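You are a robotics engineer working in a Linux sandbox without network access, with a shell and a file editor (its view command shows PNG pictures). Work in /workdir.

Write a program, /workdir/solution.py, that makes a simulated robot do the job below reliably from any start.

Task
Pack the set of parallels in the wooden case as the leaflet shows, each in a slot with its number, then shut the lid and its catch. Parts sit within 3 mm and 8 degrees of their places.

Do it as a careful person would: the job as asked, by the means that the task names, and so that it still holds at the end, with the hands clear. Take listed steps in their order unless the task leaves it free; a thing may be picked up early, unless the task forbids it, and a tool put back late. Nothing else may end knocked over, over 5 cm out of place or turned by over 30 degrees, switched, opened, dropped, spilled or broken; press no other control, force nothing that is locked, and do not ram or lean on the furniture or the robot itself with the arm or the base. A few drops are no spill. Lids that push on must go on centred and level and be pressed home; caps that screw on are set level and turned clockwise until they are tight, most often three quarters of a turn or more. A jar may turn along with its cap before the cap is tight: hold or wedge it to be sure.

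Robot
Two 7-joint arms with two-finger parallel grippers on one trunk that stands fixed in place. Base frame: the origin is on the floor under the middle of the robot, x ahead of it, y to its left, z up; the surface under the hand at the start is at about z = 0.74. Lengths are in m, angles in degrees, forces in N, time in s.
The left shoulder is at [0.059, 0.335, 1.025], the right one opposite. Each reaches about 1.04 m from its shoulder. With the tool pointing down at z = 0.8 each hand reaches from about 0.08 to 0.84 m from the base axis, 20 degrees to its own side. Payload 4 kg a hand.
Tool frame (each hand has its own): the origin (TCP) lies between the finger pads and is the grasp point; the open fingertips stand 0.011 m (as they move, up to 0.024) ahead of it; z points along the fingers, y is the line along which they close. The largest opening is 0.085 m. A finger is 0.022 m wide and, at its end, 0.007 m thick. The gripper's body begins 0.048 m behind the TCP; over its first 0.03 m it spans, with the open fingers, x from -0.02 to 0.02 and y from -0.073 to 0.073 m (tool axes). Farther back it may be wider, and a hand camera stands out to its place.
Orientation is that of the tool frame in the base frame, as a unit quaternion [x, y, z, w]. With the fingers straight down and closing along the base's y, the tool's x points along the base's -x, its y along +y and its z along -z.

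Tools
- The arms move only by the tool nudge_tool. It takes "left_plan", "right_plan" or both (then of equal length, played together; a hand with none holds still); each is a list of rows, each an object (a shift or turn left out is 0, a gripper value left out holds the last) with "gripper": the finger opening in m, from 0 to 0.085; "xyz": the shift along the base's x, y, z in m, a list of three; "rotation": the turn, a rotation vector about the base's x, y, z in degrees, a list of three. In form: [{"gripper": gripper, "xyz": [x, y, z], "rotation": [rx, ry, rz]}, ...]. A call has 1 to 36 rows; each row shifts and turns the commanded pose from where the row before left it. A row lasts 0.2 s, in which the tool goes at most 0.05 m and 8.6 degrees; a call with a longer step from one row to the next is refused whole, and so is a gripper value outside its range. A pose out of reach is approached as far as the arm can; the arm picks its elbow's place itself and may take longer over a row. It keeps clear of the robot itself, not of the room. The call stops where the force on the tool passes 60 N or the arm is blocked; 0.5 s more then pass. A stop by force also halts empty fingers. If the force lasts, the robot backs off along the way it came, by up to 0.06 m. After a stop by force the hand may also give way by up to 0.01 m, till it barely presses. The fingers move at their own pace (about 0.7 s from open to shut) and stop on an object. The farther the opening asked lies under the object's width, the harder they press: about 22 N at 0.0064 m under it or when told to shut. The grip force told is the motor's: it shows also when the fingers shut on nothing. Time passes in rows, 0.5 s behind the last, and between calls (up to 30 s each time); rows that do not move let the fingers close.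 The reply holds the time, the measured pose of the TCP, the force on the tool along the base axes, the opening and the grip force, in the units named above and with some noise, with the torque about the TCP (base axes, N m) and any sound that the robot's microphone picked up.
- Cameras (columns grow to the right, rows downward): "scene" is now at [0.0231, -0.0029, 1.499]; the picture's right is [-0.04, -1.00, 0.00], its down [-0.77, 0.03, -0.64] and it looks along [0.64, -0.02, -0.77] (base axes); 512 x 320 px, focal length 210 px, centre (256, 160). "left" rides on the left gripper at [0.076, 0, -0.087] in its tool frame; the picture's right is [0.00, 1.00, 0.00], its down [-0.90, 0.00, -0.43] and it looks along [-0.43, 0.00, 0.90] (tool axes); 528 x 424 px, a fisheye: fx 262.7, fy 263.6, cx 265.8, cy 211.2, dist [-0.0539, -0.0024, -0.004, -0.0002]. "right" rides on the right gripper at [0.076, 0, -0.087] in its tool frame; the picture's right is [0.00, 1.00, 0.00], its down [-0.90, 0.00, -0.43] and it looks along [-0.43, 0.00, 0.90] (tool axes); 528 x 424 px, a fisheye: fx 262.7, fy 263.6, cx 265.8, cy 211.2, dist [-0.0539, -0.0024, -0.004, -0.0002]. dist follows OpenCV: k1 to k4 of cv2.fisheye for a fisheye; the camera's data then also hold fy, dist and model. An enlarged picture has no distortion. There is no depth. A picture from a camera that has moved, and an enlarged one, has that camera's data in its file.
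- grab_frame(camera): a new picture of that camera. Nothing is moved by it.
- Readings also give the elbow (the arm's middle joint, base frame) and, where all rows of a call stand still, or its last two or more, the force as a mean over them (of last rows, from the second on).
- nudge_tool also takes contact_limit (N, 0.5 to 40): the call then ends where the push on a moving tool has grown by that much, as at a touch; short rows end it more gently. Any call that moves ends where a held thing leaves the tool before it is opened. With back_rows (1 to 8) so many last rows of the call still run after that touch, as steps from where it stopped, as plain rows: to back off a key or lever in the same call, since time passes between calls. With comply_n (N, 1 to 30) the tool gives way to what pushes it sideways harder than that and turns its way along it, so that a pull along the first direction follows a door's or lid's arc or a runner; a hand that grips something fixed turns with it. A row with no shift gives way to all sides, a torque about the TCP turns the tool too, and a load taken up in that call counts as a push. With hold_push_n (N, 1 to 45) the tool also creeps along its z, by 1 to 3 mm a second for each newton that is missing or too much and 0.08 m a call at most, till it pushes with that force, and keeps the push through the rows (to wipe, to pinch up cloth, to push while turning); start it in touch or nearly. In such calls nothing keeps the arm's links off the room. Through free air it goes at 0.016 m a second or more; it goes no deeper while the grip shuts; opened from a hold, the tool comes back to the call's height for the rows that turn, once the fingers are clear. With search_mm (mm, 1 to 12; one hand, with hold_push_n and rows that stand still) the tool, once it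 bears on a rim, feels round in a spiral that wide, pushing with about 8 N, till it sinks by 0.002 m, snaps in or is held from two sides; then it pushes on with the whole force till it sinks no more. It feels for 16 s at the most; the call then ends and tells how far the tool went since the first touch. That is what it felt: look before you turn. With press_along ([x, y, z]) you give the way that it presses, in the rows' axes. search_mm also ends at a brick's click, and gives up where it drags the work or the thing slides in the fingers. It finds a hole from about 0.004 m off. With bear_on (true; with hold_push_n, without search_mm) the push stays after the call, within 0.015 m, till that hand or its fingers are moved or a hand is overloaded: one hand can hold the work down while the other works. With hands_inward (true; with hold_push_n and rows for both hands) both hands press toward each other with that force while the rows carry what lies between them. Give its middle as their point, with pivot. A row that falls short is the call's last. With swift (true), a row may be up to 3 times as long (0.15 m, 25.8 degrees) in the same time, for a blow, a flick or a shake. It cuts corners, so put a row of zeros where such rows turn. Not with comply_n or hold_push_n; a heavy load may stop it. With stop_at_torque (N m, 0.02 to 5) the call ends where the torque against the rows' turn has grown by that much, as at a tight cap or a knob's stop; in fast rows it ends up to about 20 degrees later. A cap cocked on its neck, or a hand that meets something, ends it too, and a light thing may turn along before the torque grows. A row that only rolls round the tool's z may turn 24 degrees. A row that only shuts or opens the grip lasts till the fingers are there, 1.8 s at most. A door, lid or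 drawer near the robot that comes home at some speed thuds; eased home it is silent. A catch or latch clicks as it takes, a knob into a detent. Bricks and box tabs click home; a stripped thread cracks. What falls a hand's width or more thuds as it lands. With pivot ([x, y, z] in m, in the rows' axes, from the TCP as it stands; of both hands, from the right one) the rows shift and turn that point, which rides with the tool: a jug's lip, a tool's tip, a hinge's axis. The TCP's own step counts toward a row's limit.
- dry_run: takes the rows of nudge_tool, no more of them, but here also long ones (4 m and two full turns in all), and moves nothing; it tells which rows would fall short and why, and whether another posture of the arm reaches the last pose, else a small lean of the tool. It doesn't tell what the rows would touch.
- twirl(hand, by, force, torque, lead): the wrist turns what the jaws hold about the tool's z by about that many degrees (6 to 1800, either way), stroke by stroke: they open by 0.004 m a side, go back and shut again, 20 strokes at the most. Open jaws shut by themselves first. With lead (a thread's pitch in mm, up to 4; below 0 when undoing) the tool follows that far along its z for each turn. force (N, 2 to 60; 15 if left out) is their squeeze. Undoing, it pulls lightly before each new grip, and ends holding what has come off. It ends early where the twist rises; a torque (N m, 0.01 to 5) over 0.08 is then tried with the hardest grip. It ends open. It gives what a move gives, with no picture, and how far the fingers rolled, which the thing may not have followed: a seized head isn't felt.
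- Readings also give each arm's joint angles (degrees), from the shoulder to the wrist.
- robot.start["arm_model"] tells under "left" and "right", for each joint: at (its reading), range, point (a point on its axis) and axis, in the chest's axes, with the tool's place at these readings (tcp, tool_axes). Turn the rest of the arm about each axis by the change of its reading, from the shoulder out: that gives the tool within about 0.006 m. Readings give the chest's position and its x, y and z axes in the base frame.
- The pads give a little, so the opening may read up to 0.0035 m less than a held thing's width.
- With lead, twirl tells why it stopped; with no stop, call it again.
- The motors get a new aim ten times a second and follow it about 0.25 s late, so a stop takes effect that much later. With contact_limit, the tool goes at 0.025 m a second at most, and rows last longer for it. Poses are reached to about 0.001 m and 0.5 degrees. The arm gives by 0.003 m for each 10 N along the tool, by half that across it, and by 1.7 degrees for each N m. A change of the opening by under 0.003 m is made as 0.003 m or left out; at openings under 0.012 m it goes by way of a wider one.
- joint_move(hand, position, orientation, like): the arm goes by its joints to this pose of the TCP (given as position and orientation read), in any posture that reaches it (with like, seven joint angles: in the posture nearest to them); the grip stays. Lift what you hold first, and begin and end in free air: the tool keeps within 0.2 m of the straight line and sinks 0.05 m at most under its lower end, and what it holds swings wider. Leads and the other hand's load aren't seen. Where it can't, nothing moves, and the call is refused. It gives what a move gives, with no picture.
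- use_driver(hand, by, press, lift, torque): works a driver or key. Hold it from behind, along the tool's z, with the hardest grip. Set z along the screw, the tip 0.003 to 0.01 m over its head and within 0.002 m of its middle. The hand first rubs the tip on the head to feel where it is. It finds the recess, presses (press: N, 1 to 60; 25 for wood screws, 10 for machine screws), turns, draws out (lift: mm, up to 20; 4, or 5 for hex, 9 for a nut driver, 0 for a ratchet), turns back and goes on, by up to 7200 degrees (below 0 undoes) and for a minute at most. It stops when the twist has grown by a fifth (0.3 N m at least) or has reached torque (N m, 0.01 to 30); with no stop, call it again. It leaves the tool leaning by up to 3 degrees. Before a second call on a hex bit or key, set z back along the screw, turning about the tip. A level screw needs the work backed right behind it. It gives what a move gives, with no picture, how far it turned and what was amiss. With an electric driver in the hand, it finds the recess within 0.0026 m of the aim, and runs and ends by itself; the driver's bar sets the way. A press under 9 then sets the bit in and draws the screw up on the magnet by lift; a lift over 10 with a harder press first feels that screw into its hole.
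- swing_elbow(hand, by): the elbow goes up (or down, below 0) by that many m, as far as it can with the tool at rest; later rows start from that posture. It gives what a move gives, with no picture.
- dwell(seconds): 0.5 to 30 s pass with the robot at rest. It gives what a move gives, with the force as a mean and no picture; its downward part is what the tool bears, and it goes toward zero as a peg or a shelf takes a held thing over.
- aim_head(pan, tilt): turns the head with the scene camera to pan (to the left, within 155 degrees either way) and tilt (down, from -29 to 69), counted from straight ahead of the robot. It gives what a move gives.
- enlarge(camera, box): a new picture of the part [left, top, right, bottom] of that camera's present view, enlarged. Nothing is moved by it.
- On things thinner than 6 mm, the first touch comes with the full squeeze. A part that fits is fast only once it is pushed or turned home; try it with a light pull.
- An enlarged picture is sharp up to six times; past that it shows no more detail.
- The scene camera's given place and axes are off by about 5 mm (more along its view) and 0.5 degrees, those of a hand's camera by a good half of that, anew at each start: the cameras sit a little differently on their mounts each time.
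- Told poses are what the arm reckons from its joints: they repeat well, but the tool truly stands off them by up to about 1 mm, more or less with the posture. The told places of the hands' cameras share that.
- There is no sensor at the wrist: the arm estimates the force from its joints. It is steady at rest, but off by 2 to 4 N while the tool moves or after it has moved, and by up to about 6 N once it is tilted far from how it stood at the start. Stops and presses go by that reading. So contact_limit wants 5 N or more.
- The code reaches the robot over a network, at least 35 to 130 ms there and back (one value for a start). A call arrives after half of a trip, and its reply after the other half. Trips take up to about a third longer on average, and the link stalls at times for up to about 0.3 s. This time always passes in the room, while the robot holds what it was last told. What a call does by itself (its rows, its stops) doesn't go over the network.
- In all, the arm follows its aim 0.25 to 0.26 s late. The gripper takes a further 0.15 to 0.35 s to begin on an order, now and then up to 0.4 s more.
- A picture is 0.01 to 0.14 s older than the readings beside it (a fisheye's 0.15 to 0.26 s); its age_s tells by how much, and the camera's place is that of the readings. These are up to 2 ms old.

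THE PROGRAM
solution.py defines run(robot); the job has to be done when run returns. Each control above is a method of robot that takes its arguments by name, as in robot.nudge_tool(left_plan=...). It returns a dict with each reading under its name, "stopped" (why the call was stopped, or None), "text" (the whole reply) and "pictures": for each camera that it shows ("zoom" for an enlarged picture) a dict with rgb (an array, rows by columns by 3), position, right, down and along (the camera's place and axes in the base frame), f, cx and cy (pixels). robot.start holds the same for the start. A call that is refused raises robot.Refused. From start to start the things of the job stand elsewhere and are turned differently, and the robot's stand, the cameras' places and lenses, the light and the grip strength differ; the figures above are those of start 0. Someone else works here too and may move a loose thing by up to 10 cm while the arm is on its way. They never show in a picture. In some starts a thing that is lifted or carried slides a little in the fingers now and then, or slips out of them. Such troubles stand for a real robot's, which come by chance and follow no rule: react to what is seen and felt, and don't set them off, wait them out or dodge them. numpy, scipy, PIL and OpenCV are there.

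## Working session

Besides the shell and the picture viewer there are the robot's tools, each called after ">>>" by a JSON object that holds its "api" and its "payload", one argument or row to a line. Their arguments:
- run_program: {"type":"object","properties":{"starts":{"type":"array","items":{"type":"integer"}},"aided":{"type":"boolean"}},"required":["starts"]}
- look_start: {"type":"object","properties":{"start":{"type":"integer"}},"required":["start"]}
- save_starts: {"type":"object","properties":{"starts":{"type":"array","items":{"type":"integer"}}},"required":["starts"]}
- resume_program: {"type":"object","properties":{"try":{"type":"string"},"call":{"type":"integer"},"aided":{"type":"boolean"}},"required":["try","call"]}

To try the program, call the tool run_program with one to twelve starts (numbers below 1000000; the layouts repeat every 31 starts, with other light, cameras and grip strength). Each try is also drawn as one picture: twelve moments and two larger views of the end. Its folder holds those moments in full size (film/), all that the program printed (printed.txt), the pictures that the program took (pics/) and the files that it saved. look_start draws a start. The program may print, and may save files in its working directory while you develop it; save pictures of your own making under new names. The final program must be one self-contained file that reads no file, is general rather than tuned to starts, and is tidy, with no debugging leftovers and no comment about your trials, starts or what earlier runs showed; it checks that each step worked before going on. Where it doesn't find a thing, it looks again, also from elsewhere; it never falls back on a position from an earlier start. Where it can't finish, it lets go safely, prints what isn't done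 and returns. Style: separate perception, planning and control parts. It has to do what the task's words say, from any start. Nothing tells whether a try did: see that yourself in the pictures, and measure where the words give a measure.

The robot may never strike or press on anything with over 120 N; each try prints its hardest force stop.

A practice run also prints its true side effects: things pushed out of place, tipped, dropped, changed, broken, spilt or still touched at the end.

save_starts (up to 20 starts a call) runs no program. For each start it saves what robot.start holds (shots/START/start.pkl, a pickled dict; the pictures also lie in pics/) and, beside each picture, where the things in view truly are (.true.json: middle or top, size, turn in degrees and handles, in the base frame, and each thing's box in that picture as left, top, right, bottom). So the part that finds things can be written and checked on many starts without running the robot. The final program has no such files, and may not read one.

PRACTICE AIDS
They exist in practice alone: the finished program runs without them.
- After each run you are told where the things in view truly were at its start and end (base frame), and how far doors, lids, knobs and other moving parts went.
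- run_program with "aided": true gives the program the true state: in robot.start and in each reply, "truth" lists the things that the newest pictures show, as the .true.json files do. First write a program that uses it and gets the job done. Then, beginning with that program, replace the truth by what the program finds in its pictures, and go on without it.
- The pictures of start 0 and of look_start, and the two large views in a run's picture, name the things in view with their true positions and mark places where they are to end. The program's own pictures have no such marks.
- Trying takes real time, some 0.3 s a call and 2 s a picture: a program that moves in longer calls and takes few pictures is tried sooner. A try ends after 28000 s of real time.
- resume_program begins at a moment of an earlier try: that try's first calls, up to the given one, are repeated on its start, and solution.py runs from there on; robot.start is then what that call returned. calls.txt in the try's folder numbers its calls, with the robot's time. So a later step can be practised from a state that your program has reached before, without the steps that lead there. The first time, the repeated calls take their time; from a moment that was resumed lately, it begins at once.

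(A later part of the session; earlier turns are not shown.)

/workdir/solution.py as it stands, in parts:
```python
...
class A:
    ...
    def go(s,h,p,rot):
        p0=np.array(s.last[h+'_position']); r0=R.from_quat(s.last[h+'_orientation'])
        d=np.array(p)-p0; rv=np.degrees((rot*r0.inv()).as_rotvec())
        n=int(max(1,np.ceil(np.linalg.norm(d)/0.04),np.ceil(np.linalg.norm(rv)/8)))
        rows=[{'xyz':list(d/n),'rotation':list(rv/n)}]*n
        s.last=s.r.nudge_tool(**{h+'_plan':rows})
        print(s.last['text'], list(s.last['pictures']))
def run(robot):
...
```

View /workdir/pics/a.png

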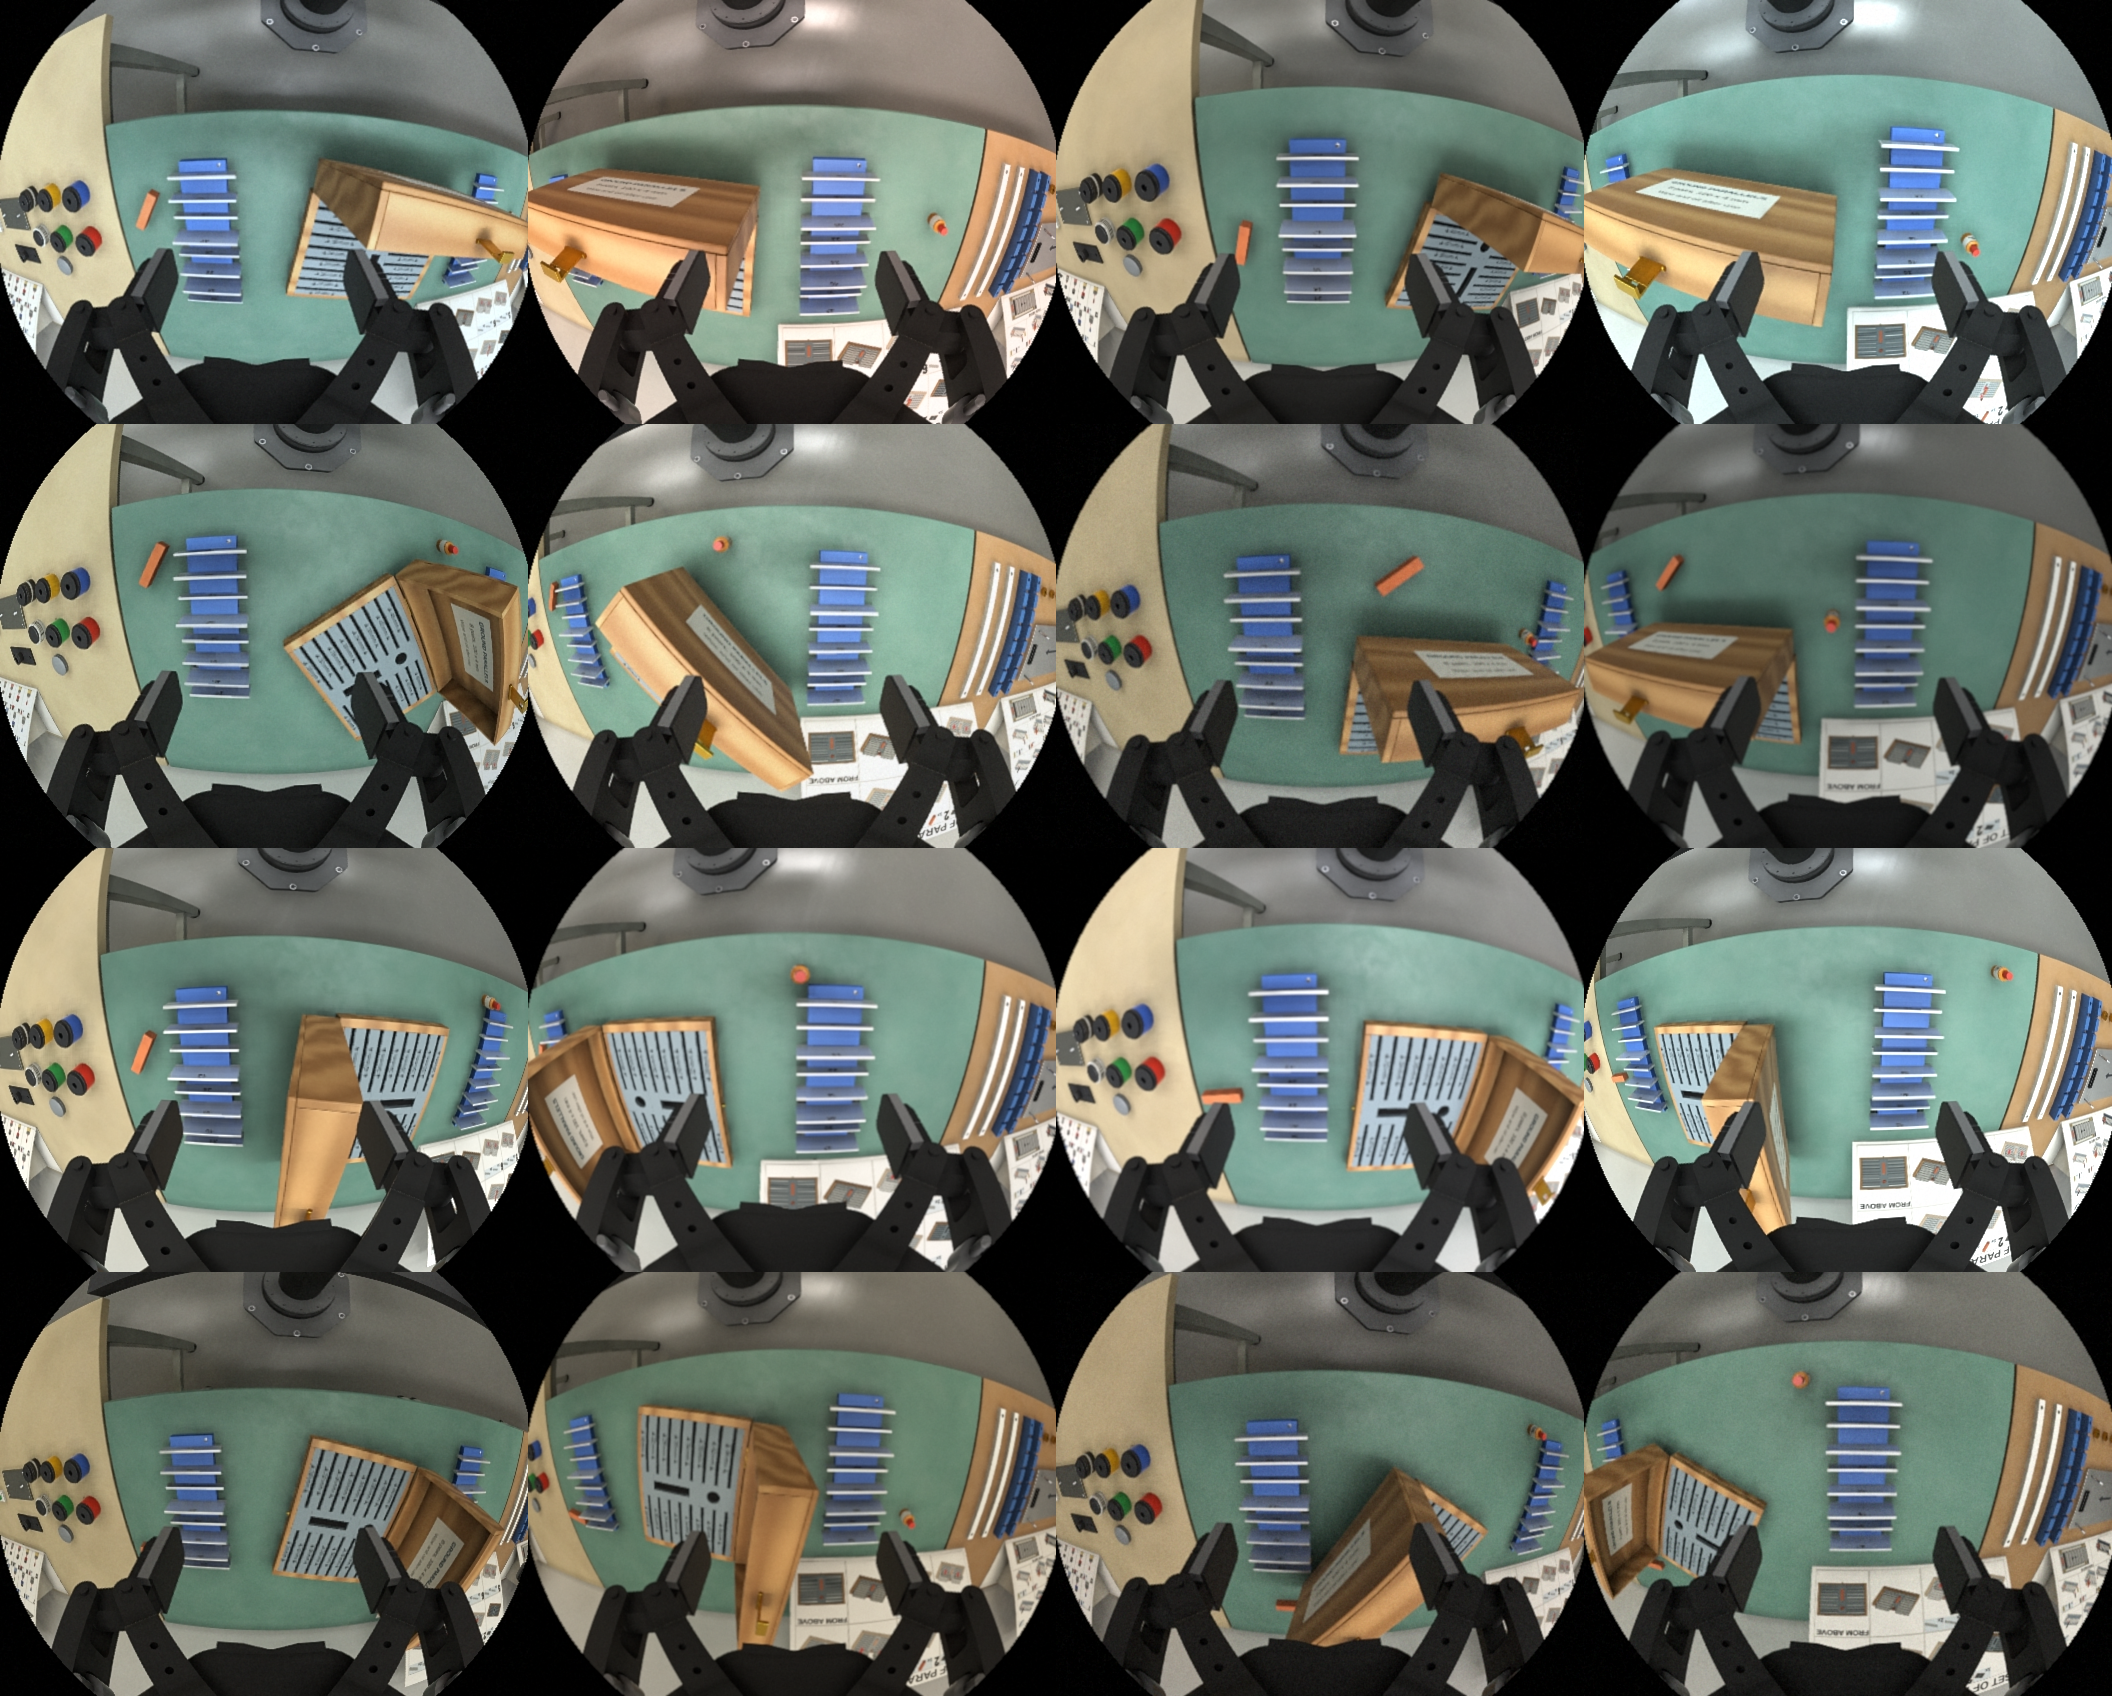

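```bash
cd /workdir; mkdir -p dev; cat > dev/explore_base.py <<'E'
import numpy as np, cv2, pickle
from scipy.spatial.transform import Rotation as R
def save(name,p):
    cv2.imwrite(name+'.png',p['rgb'][:,:,::-1]); pickle.dump(p,open(name+'.pkl','wb'))
def down(yaw,pitch=0,roll=0):
    return R.from_euler('z',yaw,degrees=True)*R.from_euler('x',roll,degrees=True)*R.from_euler('y',-pitch,degrees=True)*R.from_quat([0,1,0,0])
def proj(c,P):
    d=np.asarray(P,float)-c['position']; x,y,z=d@c['right'],d@c['down'],d@c['along']
    if c.get('model')=='fisheye':
        r=np.hypot(x,y); th=np.arctan2(r,z); k=c['dist']; td=th*(1+k[0]*th**2+k[1]*th**4+k[2]*th**6+k[3]*th**8)
        return np.array([c['cx']+c['f']*td*x/r,c['cy']+c['fy']*td*y/r])
    return np.array([c['cx']+c['f']*x/z,c['cy']+c['f']*y/z])
class A:
    def __init__(s,robot): s.r=robot; s.last=robot.start; s.cam={}
    def rep(s,h):
        l=s.last
        print(l['time_s'],h,l[h+'_position'],l[h+'_orientation'],l[h+'_joint angles'],l[h+'_wrist_force'],l[h+'_grip_width'],l['stopped'],[t for t in l['text'].split('\n') if 'reach' in t or 'sound' in t])
    def go(s,h,p,rot,grip=None,**kw):
        p0=np.array(s.last[h+'_position']); r0=R.from_quat(s.last[h+'_orientation'])
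        d=np.array(p)-p0; rv=np.degrees((rot*r0.inv()).as_rotvec())
        n=int(max(1,np.ceil(np.linalg.norm(d)/0.04),np.ceil(np.linalg.norm(rv)/8)))
        rows=[{'xyz':list(d/n),'rotation':list(rv/n)} for _ in range(n)]+[{}]
        if grip is not None: rows[0]['gripper']=grip
        s.last=s.r.nudge_tool(**{h+'_plan':rows},**kw); s.rep(h)
    def jm(s,h,p,rot,**kw):
        s.last=s.r.joint_move(hand=h,position=list(p),orientation=list(rot.as_quat()),**kw); s.rep(h)
    def grab(s,h,name):
        g=s.r.grab_frame(camera=h); p=g['pictures'][h]; s.cam[h]=p
        if h!='scene': p['tcp']=s.last[h+'_position']; p['quat']=s.last[h+'_orientation']
        save(name,p)
    def zoom(s,h,name,P,half):
        u=proj(s.cam[h],P); H,W=s.cam[h]['rgb'].shape[:2]
        u=np.clip(u,half,[W-half,H-half])
        z=s.r.enlarge(camera=h,box=[int(u[0]-half),int(u[1]-half),int(u[0]+half),int(u[1]+half)]); p=z['pictures']['zoom']
        if h!='scene': p['tcp']=s.last[h+'_position']; p['quat']=s.last[h+'_orientation']
        save(name,p)
E
cat dev/explore_base.py > solution.py; cat >> solution.py <<'E'
def run(robot):
    a=A(robot)
    a.go('right',[0.45,-0.35,1.1],down(0))
    a.go('left',[0.5,0.25,1.1],down(0))
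    # side view of the case end
    a.go('left',[0.44,0.03,1.05],down(0,20))
    a.go('left',[0.42,-0.06,0.90],down(0,40)); a.grab('left','side')
    a.zoom('left','side_hinge',[0.5,-0.07,0.77],50); a.zoom('left','side_top',[0.5,-0.12,0.96],70); a.zoom('left','side_all',[0.55,-0.03,0.83],150)
    a.go('left',[0.42,0.03,1.05],down(0,0))
    a.go('left',[0.60,-0.09,1.08],down(0,0));  a.grab('left','top'); a.zoom('left','top_catch',[0.636,-0.12,0.98],44)
    a.go('left',[0.69,0.05,1.05],down(0,0))
    a.go('left',[0.69,0.05,0.92],down(0,0)); a.grab('left','above')
    a.zoom('left','above_all',[0.636,0.026,0.768],150)
    a.zoom('left','above_z1',[0.56,-0.03,0.768],60)
    a.zoom('left','above_z2',[0.636,0.06,0.768],60)
    a.zoom('left','above_z3',[0.636,-0.03,0.768],44)
    a.go('left',[0.6,0.15,1.05],down(90,0))
    a.go('left',[0.6,0.15,1.05],down(180,0))
    a.go('left',[0.6,0.15,1.05],down(270,0))
    a.go('left',[0.636,0.10,0.90],down(270,10)); a.grab('left','front')
    a.zoom('left','front_all',[0.636,0.0,0.8],160)
    a.zoom('left','front_pin',[0.631,0.122,0.755],44)
    a.go('left',[0.636,0.16,0.84],down(270,25)); a.grab('left','front2')
    a.zoom('left','front2_pin',[0.631,0.122,0.755],44)
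    a.go('left',[0.636,0.10,1.0],down(270,25))
    a.go('left',[0.636,-0.02,1.02],down(270,40)); a.grab('left','front3')
    a.zoom('left','front3_catch',[0.641,-0.12,0.985],44)
    a.go('left',[0.6,0.15,1.05],down(270,0),grip=0.004)
    a.go('right',[0.5,-0.25,1.08],down(45,40)); a.grab('right','grip1')
    a.zoom('right','grip1_z',[0.6,0.15,1.15],100)
E
```

```text
(no output)
```

>>> {"api": "run_program", "payload": {
  "starts": [0],
  "aided": true
}}

```text
start 0: the program ran to its end; ended at 38 s after 37 calls; force stops 0; side effects: none; picture: runs/004_start0/film.png
truly, at the start (base frame, m): wooden case middle [0.636, 0.026, 0.754], turned -177.0 degrees; steel parallel middle [0.536, 0.295, 0.76], turned -90.0 degrees; steel parallel middle [0.568, 0.295, 0.756], turned -90.0 degrees; steel parallel middle [0.6, 0.295, 0.766], turned -90.0 degrees; steel parallel middle [0.632, 0.295, 0.758], turned -90.0 degrees; steel parallel middle [0.664, 0.295, 0.764], turned -90.0 degrees; steel parallel middle [0.696, 0.295, 0.77], turned -90.0 degrees; steel parallel middle [0.728, 0.295, 0.762], turned -90.0 degrees; steel parallel middle [0.76, 0.295, 0.768], turned -90.0 degrees; steel parallel middle [0.536, -0.245, 0.758], turned -90.0 degrees; steel parallel middle [0.568, -0.245, 0.762], turned -90.0 degrees; steel parallel middle [0.6, -0.245, 0.756], turned -90.0 degrees; steel parallel middle [0.632, -0.245, 0.768], turned -90.0 degrees; steel parallel middle [0.664, -0.245, 0.76], turned -90.0 degrees; steel parallel middle [0.696, -0.245, 0.766], turned -90.0 degrees; steel parallel middle [0.728, -0.245, 0.77], turned -90.0 degrees
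truly, at the end (base frame, m): wooden case middle [0.636, 0.026, 0.754], turned -177.0 degrees; steel parallel middle [0.536, 0.295, 0.76], turned -90.0 degrees; steel parallel middle [0.568, 0.295, 0.756], turned -90.0 degrees; steel parallel middle [0.6, 0.295, 0.766], turned -90.0 degrees; steel parallel middle [0.632, 0.295, 0.758], turned -90.0 degrees; steel parallel middle [0.664, 0.295, 0.764], turned -90.0 degrees; steel parallel middle [0.696, 0.295, 0.77], turned -90.0 degrees; steel parallel middle [0.728, 0.295, 0.762], turned -90.0 degrees; steel parallel middle [0.76, 0.295, 0.768], turned -90.0 degrees; steel parallel middle [0.536, -0.245, 0.758], turned -90.0 degrees; steel parallel middle [0.568, -0.245, 0.762], turned -90.0 degrees; steel parallel middle [0.6, -0.245, 0.756], turned -90.0 degrees; steel parallel middle [0.632, -0.245, 0.768], turned -90.0 degrees; steel parallel middle [0.664, -0.245, 0.76], turned -90.0 degrees; steel parallel middle [0.696, -0.245, 0.766], turned -90.0 degrees; steel parallel middle [0.728, -0.245, 0.77], turned -90.0 degrees
.0, 0.0, 0.001] [-6.4, 20.4, -25.3, 73.5, 8.6, 87.8, 162.1] [0.1, 0.4, 0.5] 0.0851 None []
5.2 left [0.4399, 0.0307, 1.0495] [0.0, 0.985, 0.0, 0.172] [24.8, 17.1, -30.0, 91.5, 27.1, 63.6, 117.1] [-0.5, 0.6, 0.6] 0.0851 None []
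7.1 left [0.4198, -0.06, 0.9007] [0.0, 0.939, -0.001, 0.343] [73.3, 32.0, 8.3, 109.1, 59.8, 37.6, 64.6] [-0.7, 0.7, 0.4] 0.0851 None []
9.7 left [0.4198, 0.03, 1.0503] [0.003, 1.0, -0.001, 0.0] [19.8, 25.4, -31.6, 77.0, 13.0, 81.2, 129.4] [-0.8, -0.9, 0.2] 0.0851 None []
11.9 left [0.565, -0.0667, 1.0734] [-0.002, 1.0, -0.001, 0.001] [37.7, 60.4, -25.8, 2.3, 25.3, 117.5, 141.0] [-0.3, -0.6, 0.0] 0.0851 None ['left hand out of reach, approached as far as the arm can: row 5 (row 5: joint 4, 6 at its end (1 is at the shoulder); short by 0.006 m and 0.0 degrees)']
14.4 left [0.5965, -0.0341, 1.0657] [-0.002, 1.0, -0.002, 0.003] [33.9, 61.0, -12.6, 1.8, 12.5, 116.8, 145.5] [-0.6, -0.4, -0.2] 0.0851 None ['left hand out of reach, approached as far as the arm can: row 2 (row 2: joint 4, 6 at its end (1 is at the shoulder); short by 0.023 m and 0.0 degrees)']
16.4 left [0.69, 0.05, 0.9197] [0.0, 1.0, 0.0, 0.0] [21.5, 63.8, -13.1, 23.8, 11.8, 93.0, 153.3] [-0.4, -0.1, 0.2] 0.0851 None []
20.1 left [0.5998, 0.1496, 1.0512] [-0.706, 0.708, -0.001, 0.001] [18.5, 37.2, 0.3, 52.6, -0.1, 90.1, 71.9] [-0.5, -0.3, -0.1] 0.0851 None []
23.2 left [0.5997, 0.1492, 1.0498] [1.0, -0.003, 0.0, 0.004] [26.9, 37.6, 19.9, 53.5, -12.3, 90.6, -10.8] [-1.6, 0.3, -0.1] 0.0851 None []
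26.4 left [0.6003, 0.1503, 1.0499] [0.707, 0.708, -0.001, 0.001] [34.2, 39.6, 37.5, 53.8, -23.0, 92.8, -94.9] [1.1, -0.4, 0.0] 0.0851 None []
28.1 left [0.6361, 0.1005, 0.8992] [0.702, 0.707, -0.064, 0.057] [31.3, 49.4, 32.0, 63.3, -35.1, 74.0, -89.1] [-1.2, -0.3, -0.5] 0.0851 None []
29.7 left [0.6354, 0.1597, 0.841] [0.692, 0.688, -0.152, 0.155] [15.3, 50.0, 22.0, 76.5, -47.6, 64.6, -65.7] [-0.8, -0.2, 0.4] 0.0851 None []
31.6 left [0.6359, 0.1001, 1.0005] [0.691, 0.69, -0.153, 0.154] [21.7, 42.0, 26.0, 61.2, -42.7, 81.7, -84.6] [-1.1, -0.1, 0.4] 0.0851 None []
33.1 left [0.6355, -0.0202, 1.02] [0.663, 0.667, -0.241, 0.24] [23.2, 43.9, 18.7, 60.4, -54.0, 76.2, -87.4] [-0.1, 0.7, -0.4] 0.0851 None []
35.0 left [0.6011, 0.1498, 1.0503] [0.707, 0.708, -0.003, 0.001] [33.2, 39.4, 35.5, 53.4, -22.0, 92.7, -95.6] [0.1, 0.1, 0.7] 0.0036 None []
37.6 right [0.5006, -0.2504, 1.0805] [-0.36, 0.869, 0.129, 0.315] [-69.6, 49.1, -110.7, 109.9, 48.2, 51.9, 175.2] [0.1, 0.1, -0.2] 0.0851 None []
```

```bash
cd /workdir; cat > dev/mont.py <<'E'
import sys,cv2,numpy as np
# usage: mont.py out ncol size files...
out,nc,sz=sys.argv[1],int(sys.argv[2]),int(sys.argv[3])
ims=[]
for f in sys.argv[4:]:
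    i=cv2.imread(f)
    if i is None: print('missing',f); continue
    s=sz/max(i.shape[:2]); i=cv2.resize(i,None,fx=s,fy=s,interpolation=cv2.INTER_CUBIC if s>1 else cv2.INTER_AREA)
    cv2.putText(i,f.split('/')[-1][:-4],(3,12),0,0.45,(0,255,255),1); ims.append(i)
H=max(i.shape[0] for i in ims)
ims=[cv2.copyMakeBorder(i,0,H-i.shape[0],0,sz-i.shape[1],0) for i in ims]
while len(ims)%nc: ims.append(np.zeros_like(ims[0]))
cv2.imwrite(out,np.vstack([np.hstack(ims[k:k+nc]) for k in range(0,len(ims),nc)]))
E
cd runs/004_start0; python3 ../../dev/mont.py ../../pics/a.png 3 528 side_all.png side_hinge.png side_top.png top_catch.png front3_catch.png front_all.png front_pin.png front2_pin.png grip1_z.png;  python3 ../../dev/mont.py ../../pics/b.png 2 700 above_all.png above_z1.png above_z2.png above_z3.png
```

```text
(no output)
```

View /workdir/pics/a.png

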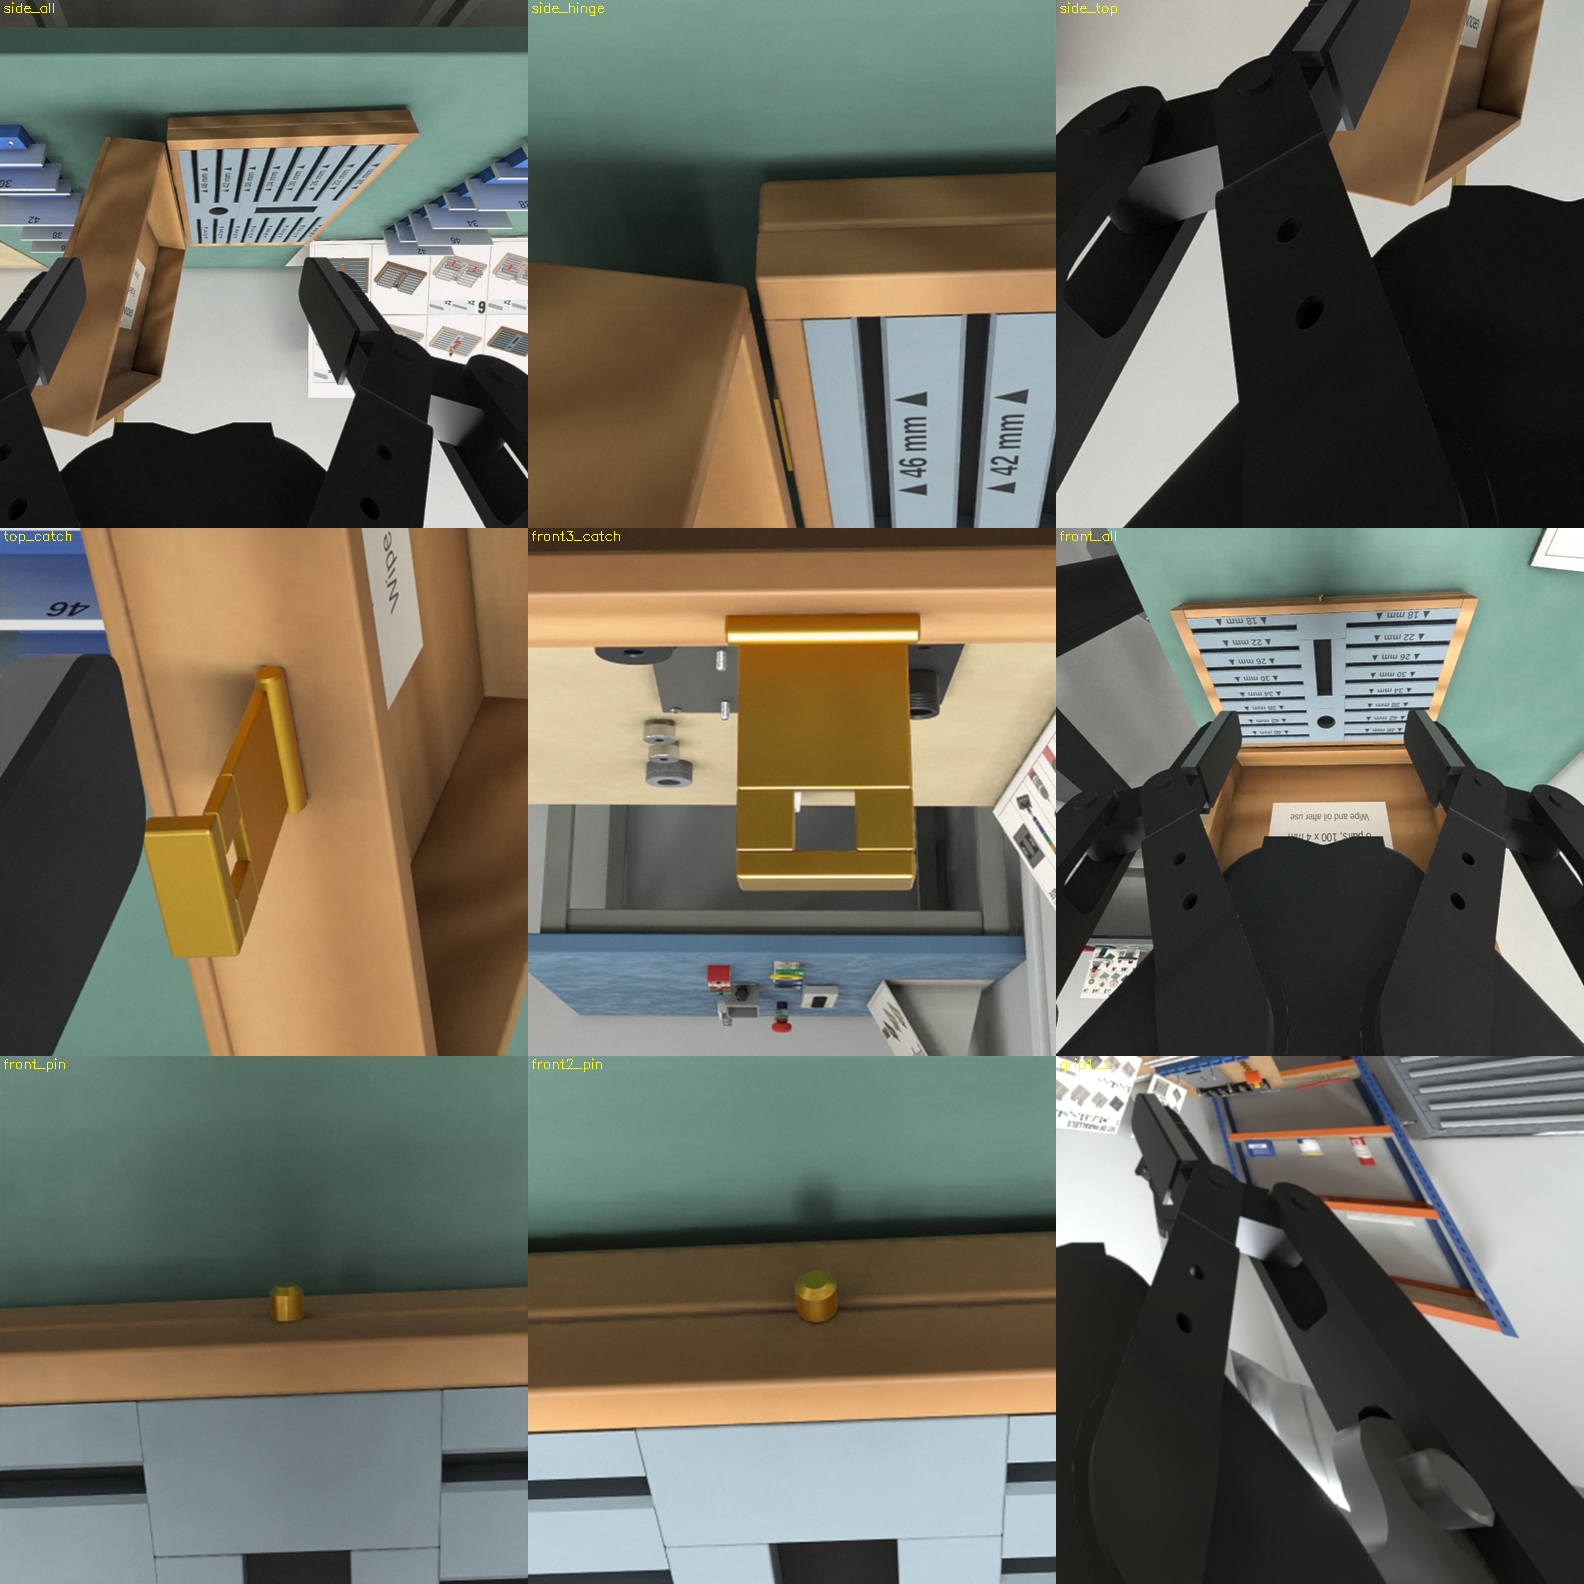

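View /workdir/pics/b.png

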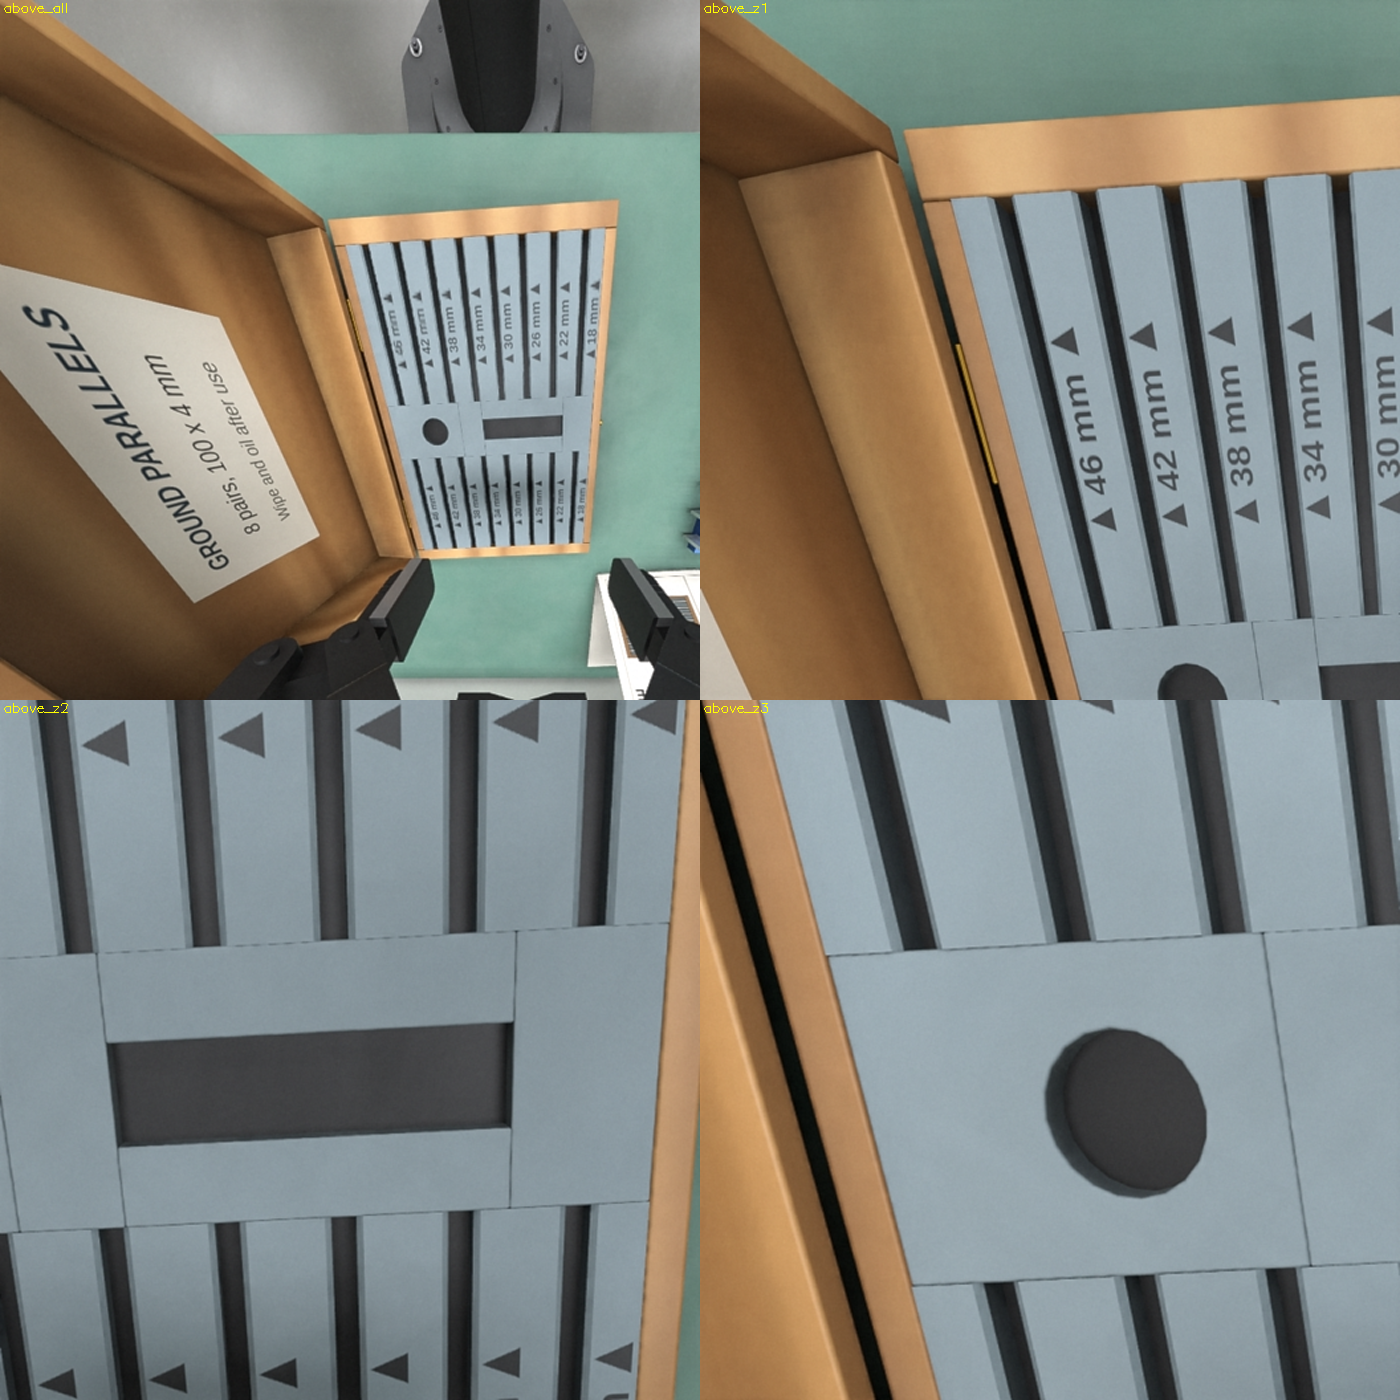

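```bash
cd /workdir; cat > dev/geo.py <<'E'
import numpy as np, cv2, pickle
from scipy.spatial.transform import Rotation as R
np.set_printoptions(precision=4,suppress=True,linewidth=200)
def load(p): return pickle.load(open(p+'.pkl','rb'))
def proj(c,P):
    d=np.asarray(P,float)-c['position']; x,y,z=d@c['right'],d@c['down'],d@c['along']
    if c.get('model')=='fisheye':
        r=np.hypot(x,y)+1e-12; th=np.arctan2(r,z); k=c['dist']; td=th*(1+k[0]*th**2+k[1]*th**4+k[2]*th**6+k[3]*th**8)
        return np.stack([c['cx']+c['f']*td*x/r,c['cy']+c['fy']*td*y/r],-1)
    return np.stack([c['cx']+c['f']*x/z,c['cy']+c['f']*y/z],-1)
def ray(c,u):
    x=(u[0]-c['cx'])/c['f']; y=(u[1]-c['cy'])/c.get('fy',c['f'])
    if c.get('model')=='fisheye':
        td=np.hypot(x,y); th=td; k=c['dist']
        for _ in range(20): th=td/(1+k[0]*th**2+k[1]*th**4+k[2]*th**6+k[3]*th**8)
        v=np.array([np.sin(th)*x/td,np.sin(th)*y/td,np.cos(th)])
    else: v=np.array([x,y,1.])
    d=v[0]*c['right']+v[1]*c['down']+v[2]*c['along']; return d/np.linalg.norm(d)
def onz(c,u,z):
    d=ray(c,u); return c['position']+d*(z-c['position'][2])/d[2]
def rect(c,o,ex,ey,xr,yr,res):
    xs=np.arange(xr[0],xr[1],res); ys=np.arange(yr[1],yr[0],-res)
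    P=np.array(o)+xs[None,:,None]*np.array(ex)+ys[:,None,None]*np.array(ey)
    u=proj(c,P).astype(np.float32)
    return cv2.remap(c['rgb'][:,:,::-1].copy(),u[...,0],u[...,1],cv2.INTER_CUBIC)
def grid(im,xr,yr,res,step=0.01):
    im=im.copy()
    for x in np.arange(np.ceil(xr[0]/step)*step,xr[1],step):
        u=int(round((x-xr[0])/res)); cv2.line(im,(u,0),(u,8),(0,0,255),1); cv2.putText(im,str(int(round(x*1000))),(u-10,20),0,0.35,(0,0,255),1)
        for y in np.arange(np.ceil(yr[0]/step)*step,yr[1],step):
            v=int(round((yr[1]-y)/res)); cv2.circle(im,(u,v),1,(0,0,255),-1)
    for y in np.arange(np.ceil(yr[0]/step)*step,yr[1],step):
        v=int(round((yr[1]-y)/res)); cv2.putText(im,str(int(round(y*1000))),(0,v+4),0,0.35,(0,0,255),1)
    return im
E
cat > /tmp/a.py <<'E'
import sys; sys.path.insert(0,'/workdir/dev')
from geo import *
D='runs/004_start0/'
a=np.radians(-177); ex=[np.cos(a),np.sin(a),0]; ey=[-np.sin(a),np.cos(a),0]
xr=(-0.15,0.15); yr=(-0.11,0.11); res=0.0003
ims=[grid(rect(load(D+n),[0.636,0.026,0.768],ex,ey,xr,yr,res),xr,yr,res) for n in ('above_all','front_all','above_z1','side_all')]
cv2.imwrite('pics/a.png',np.vstack([np.hstack(ims[:2]),np.hstack(ims[2:])]))
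E
python3 /tmp/a.py
```

```text
(no output)
```

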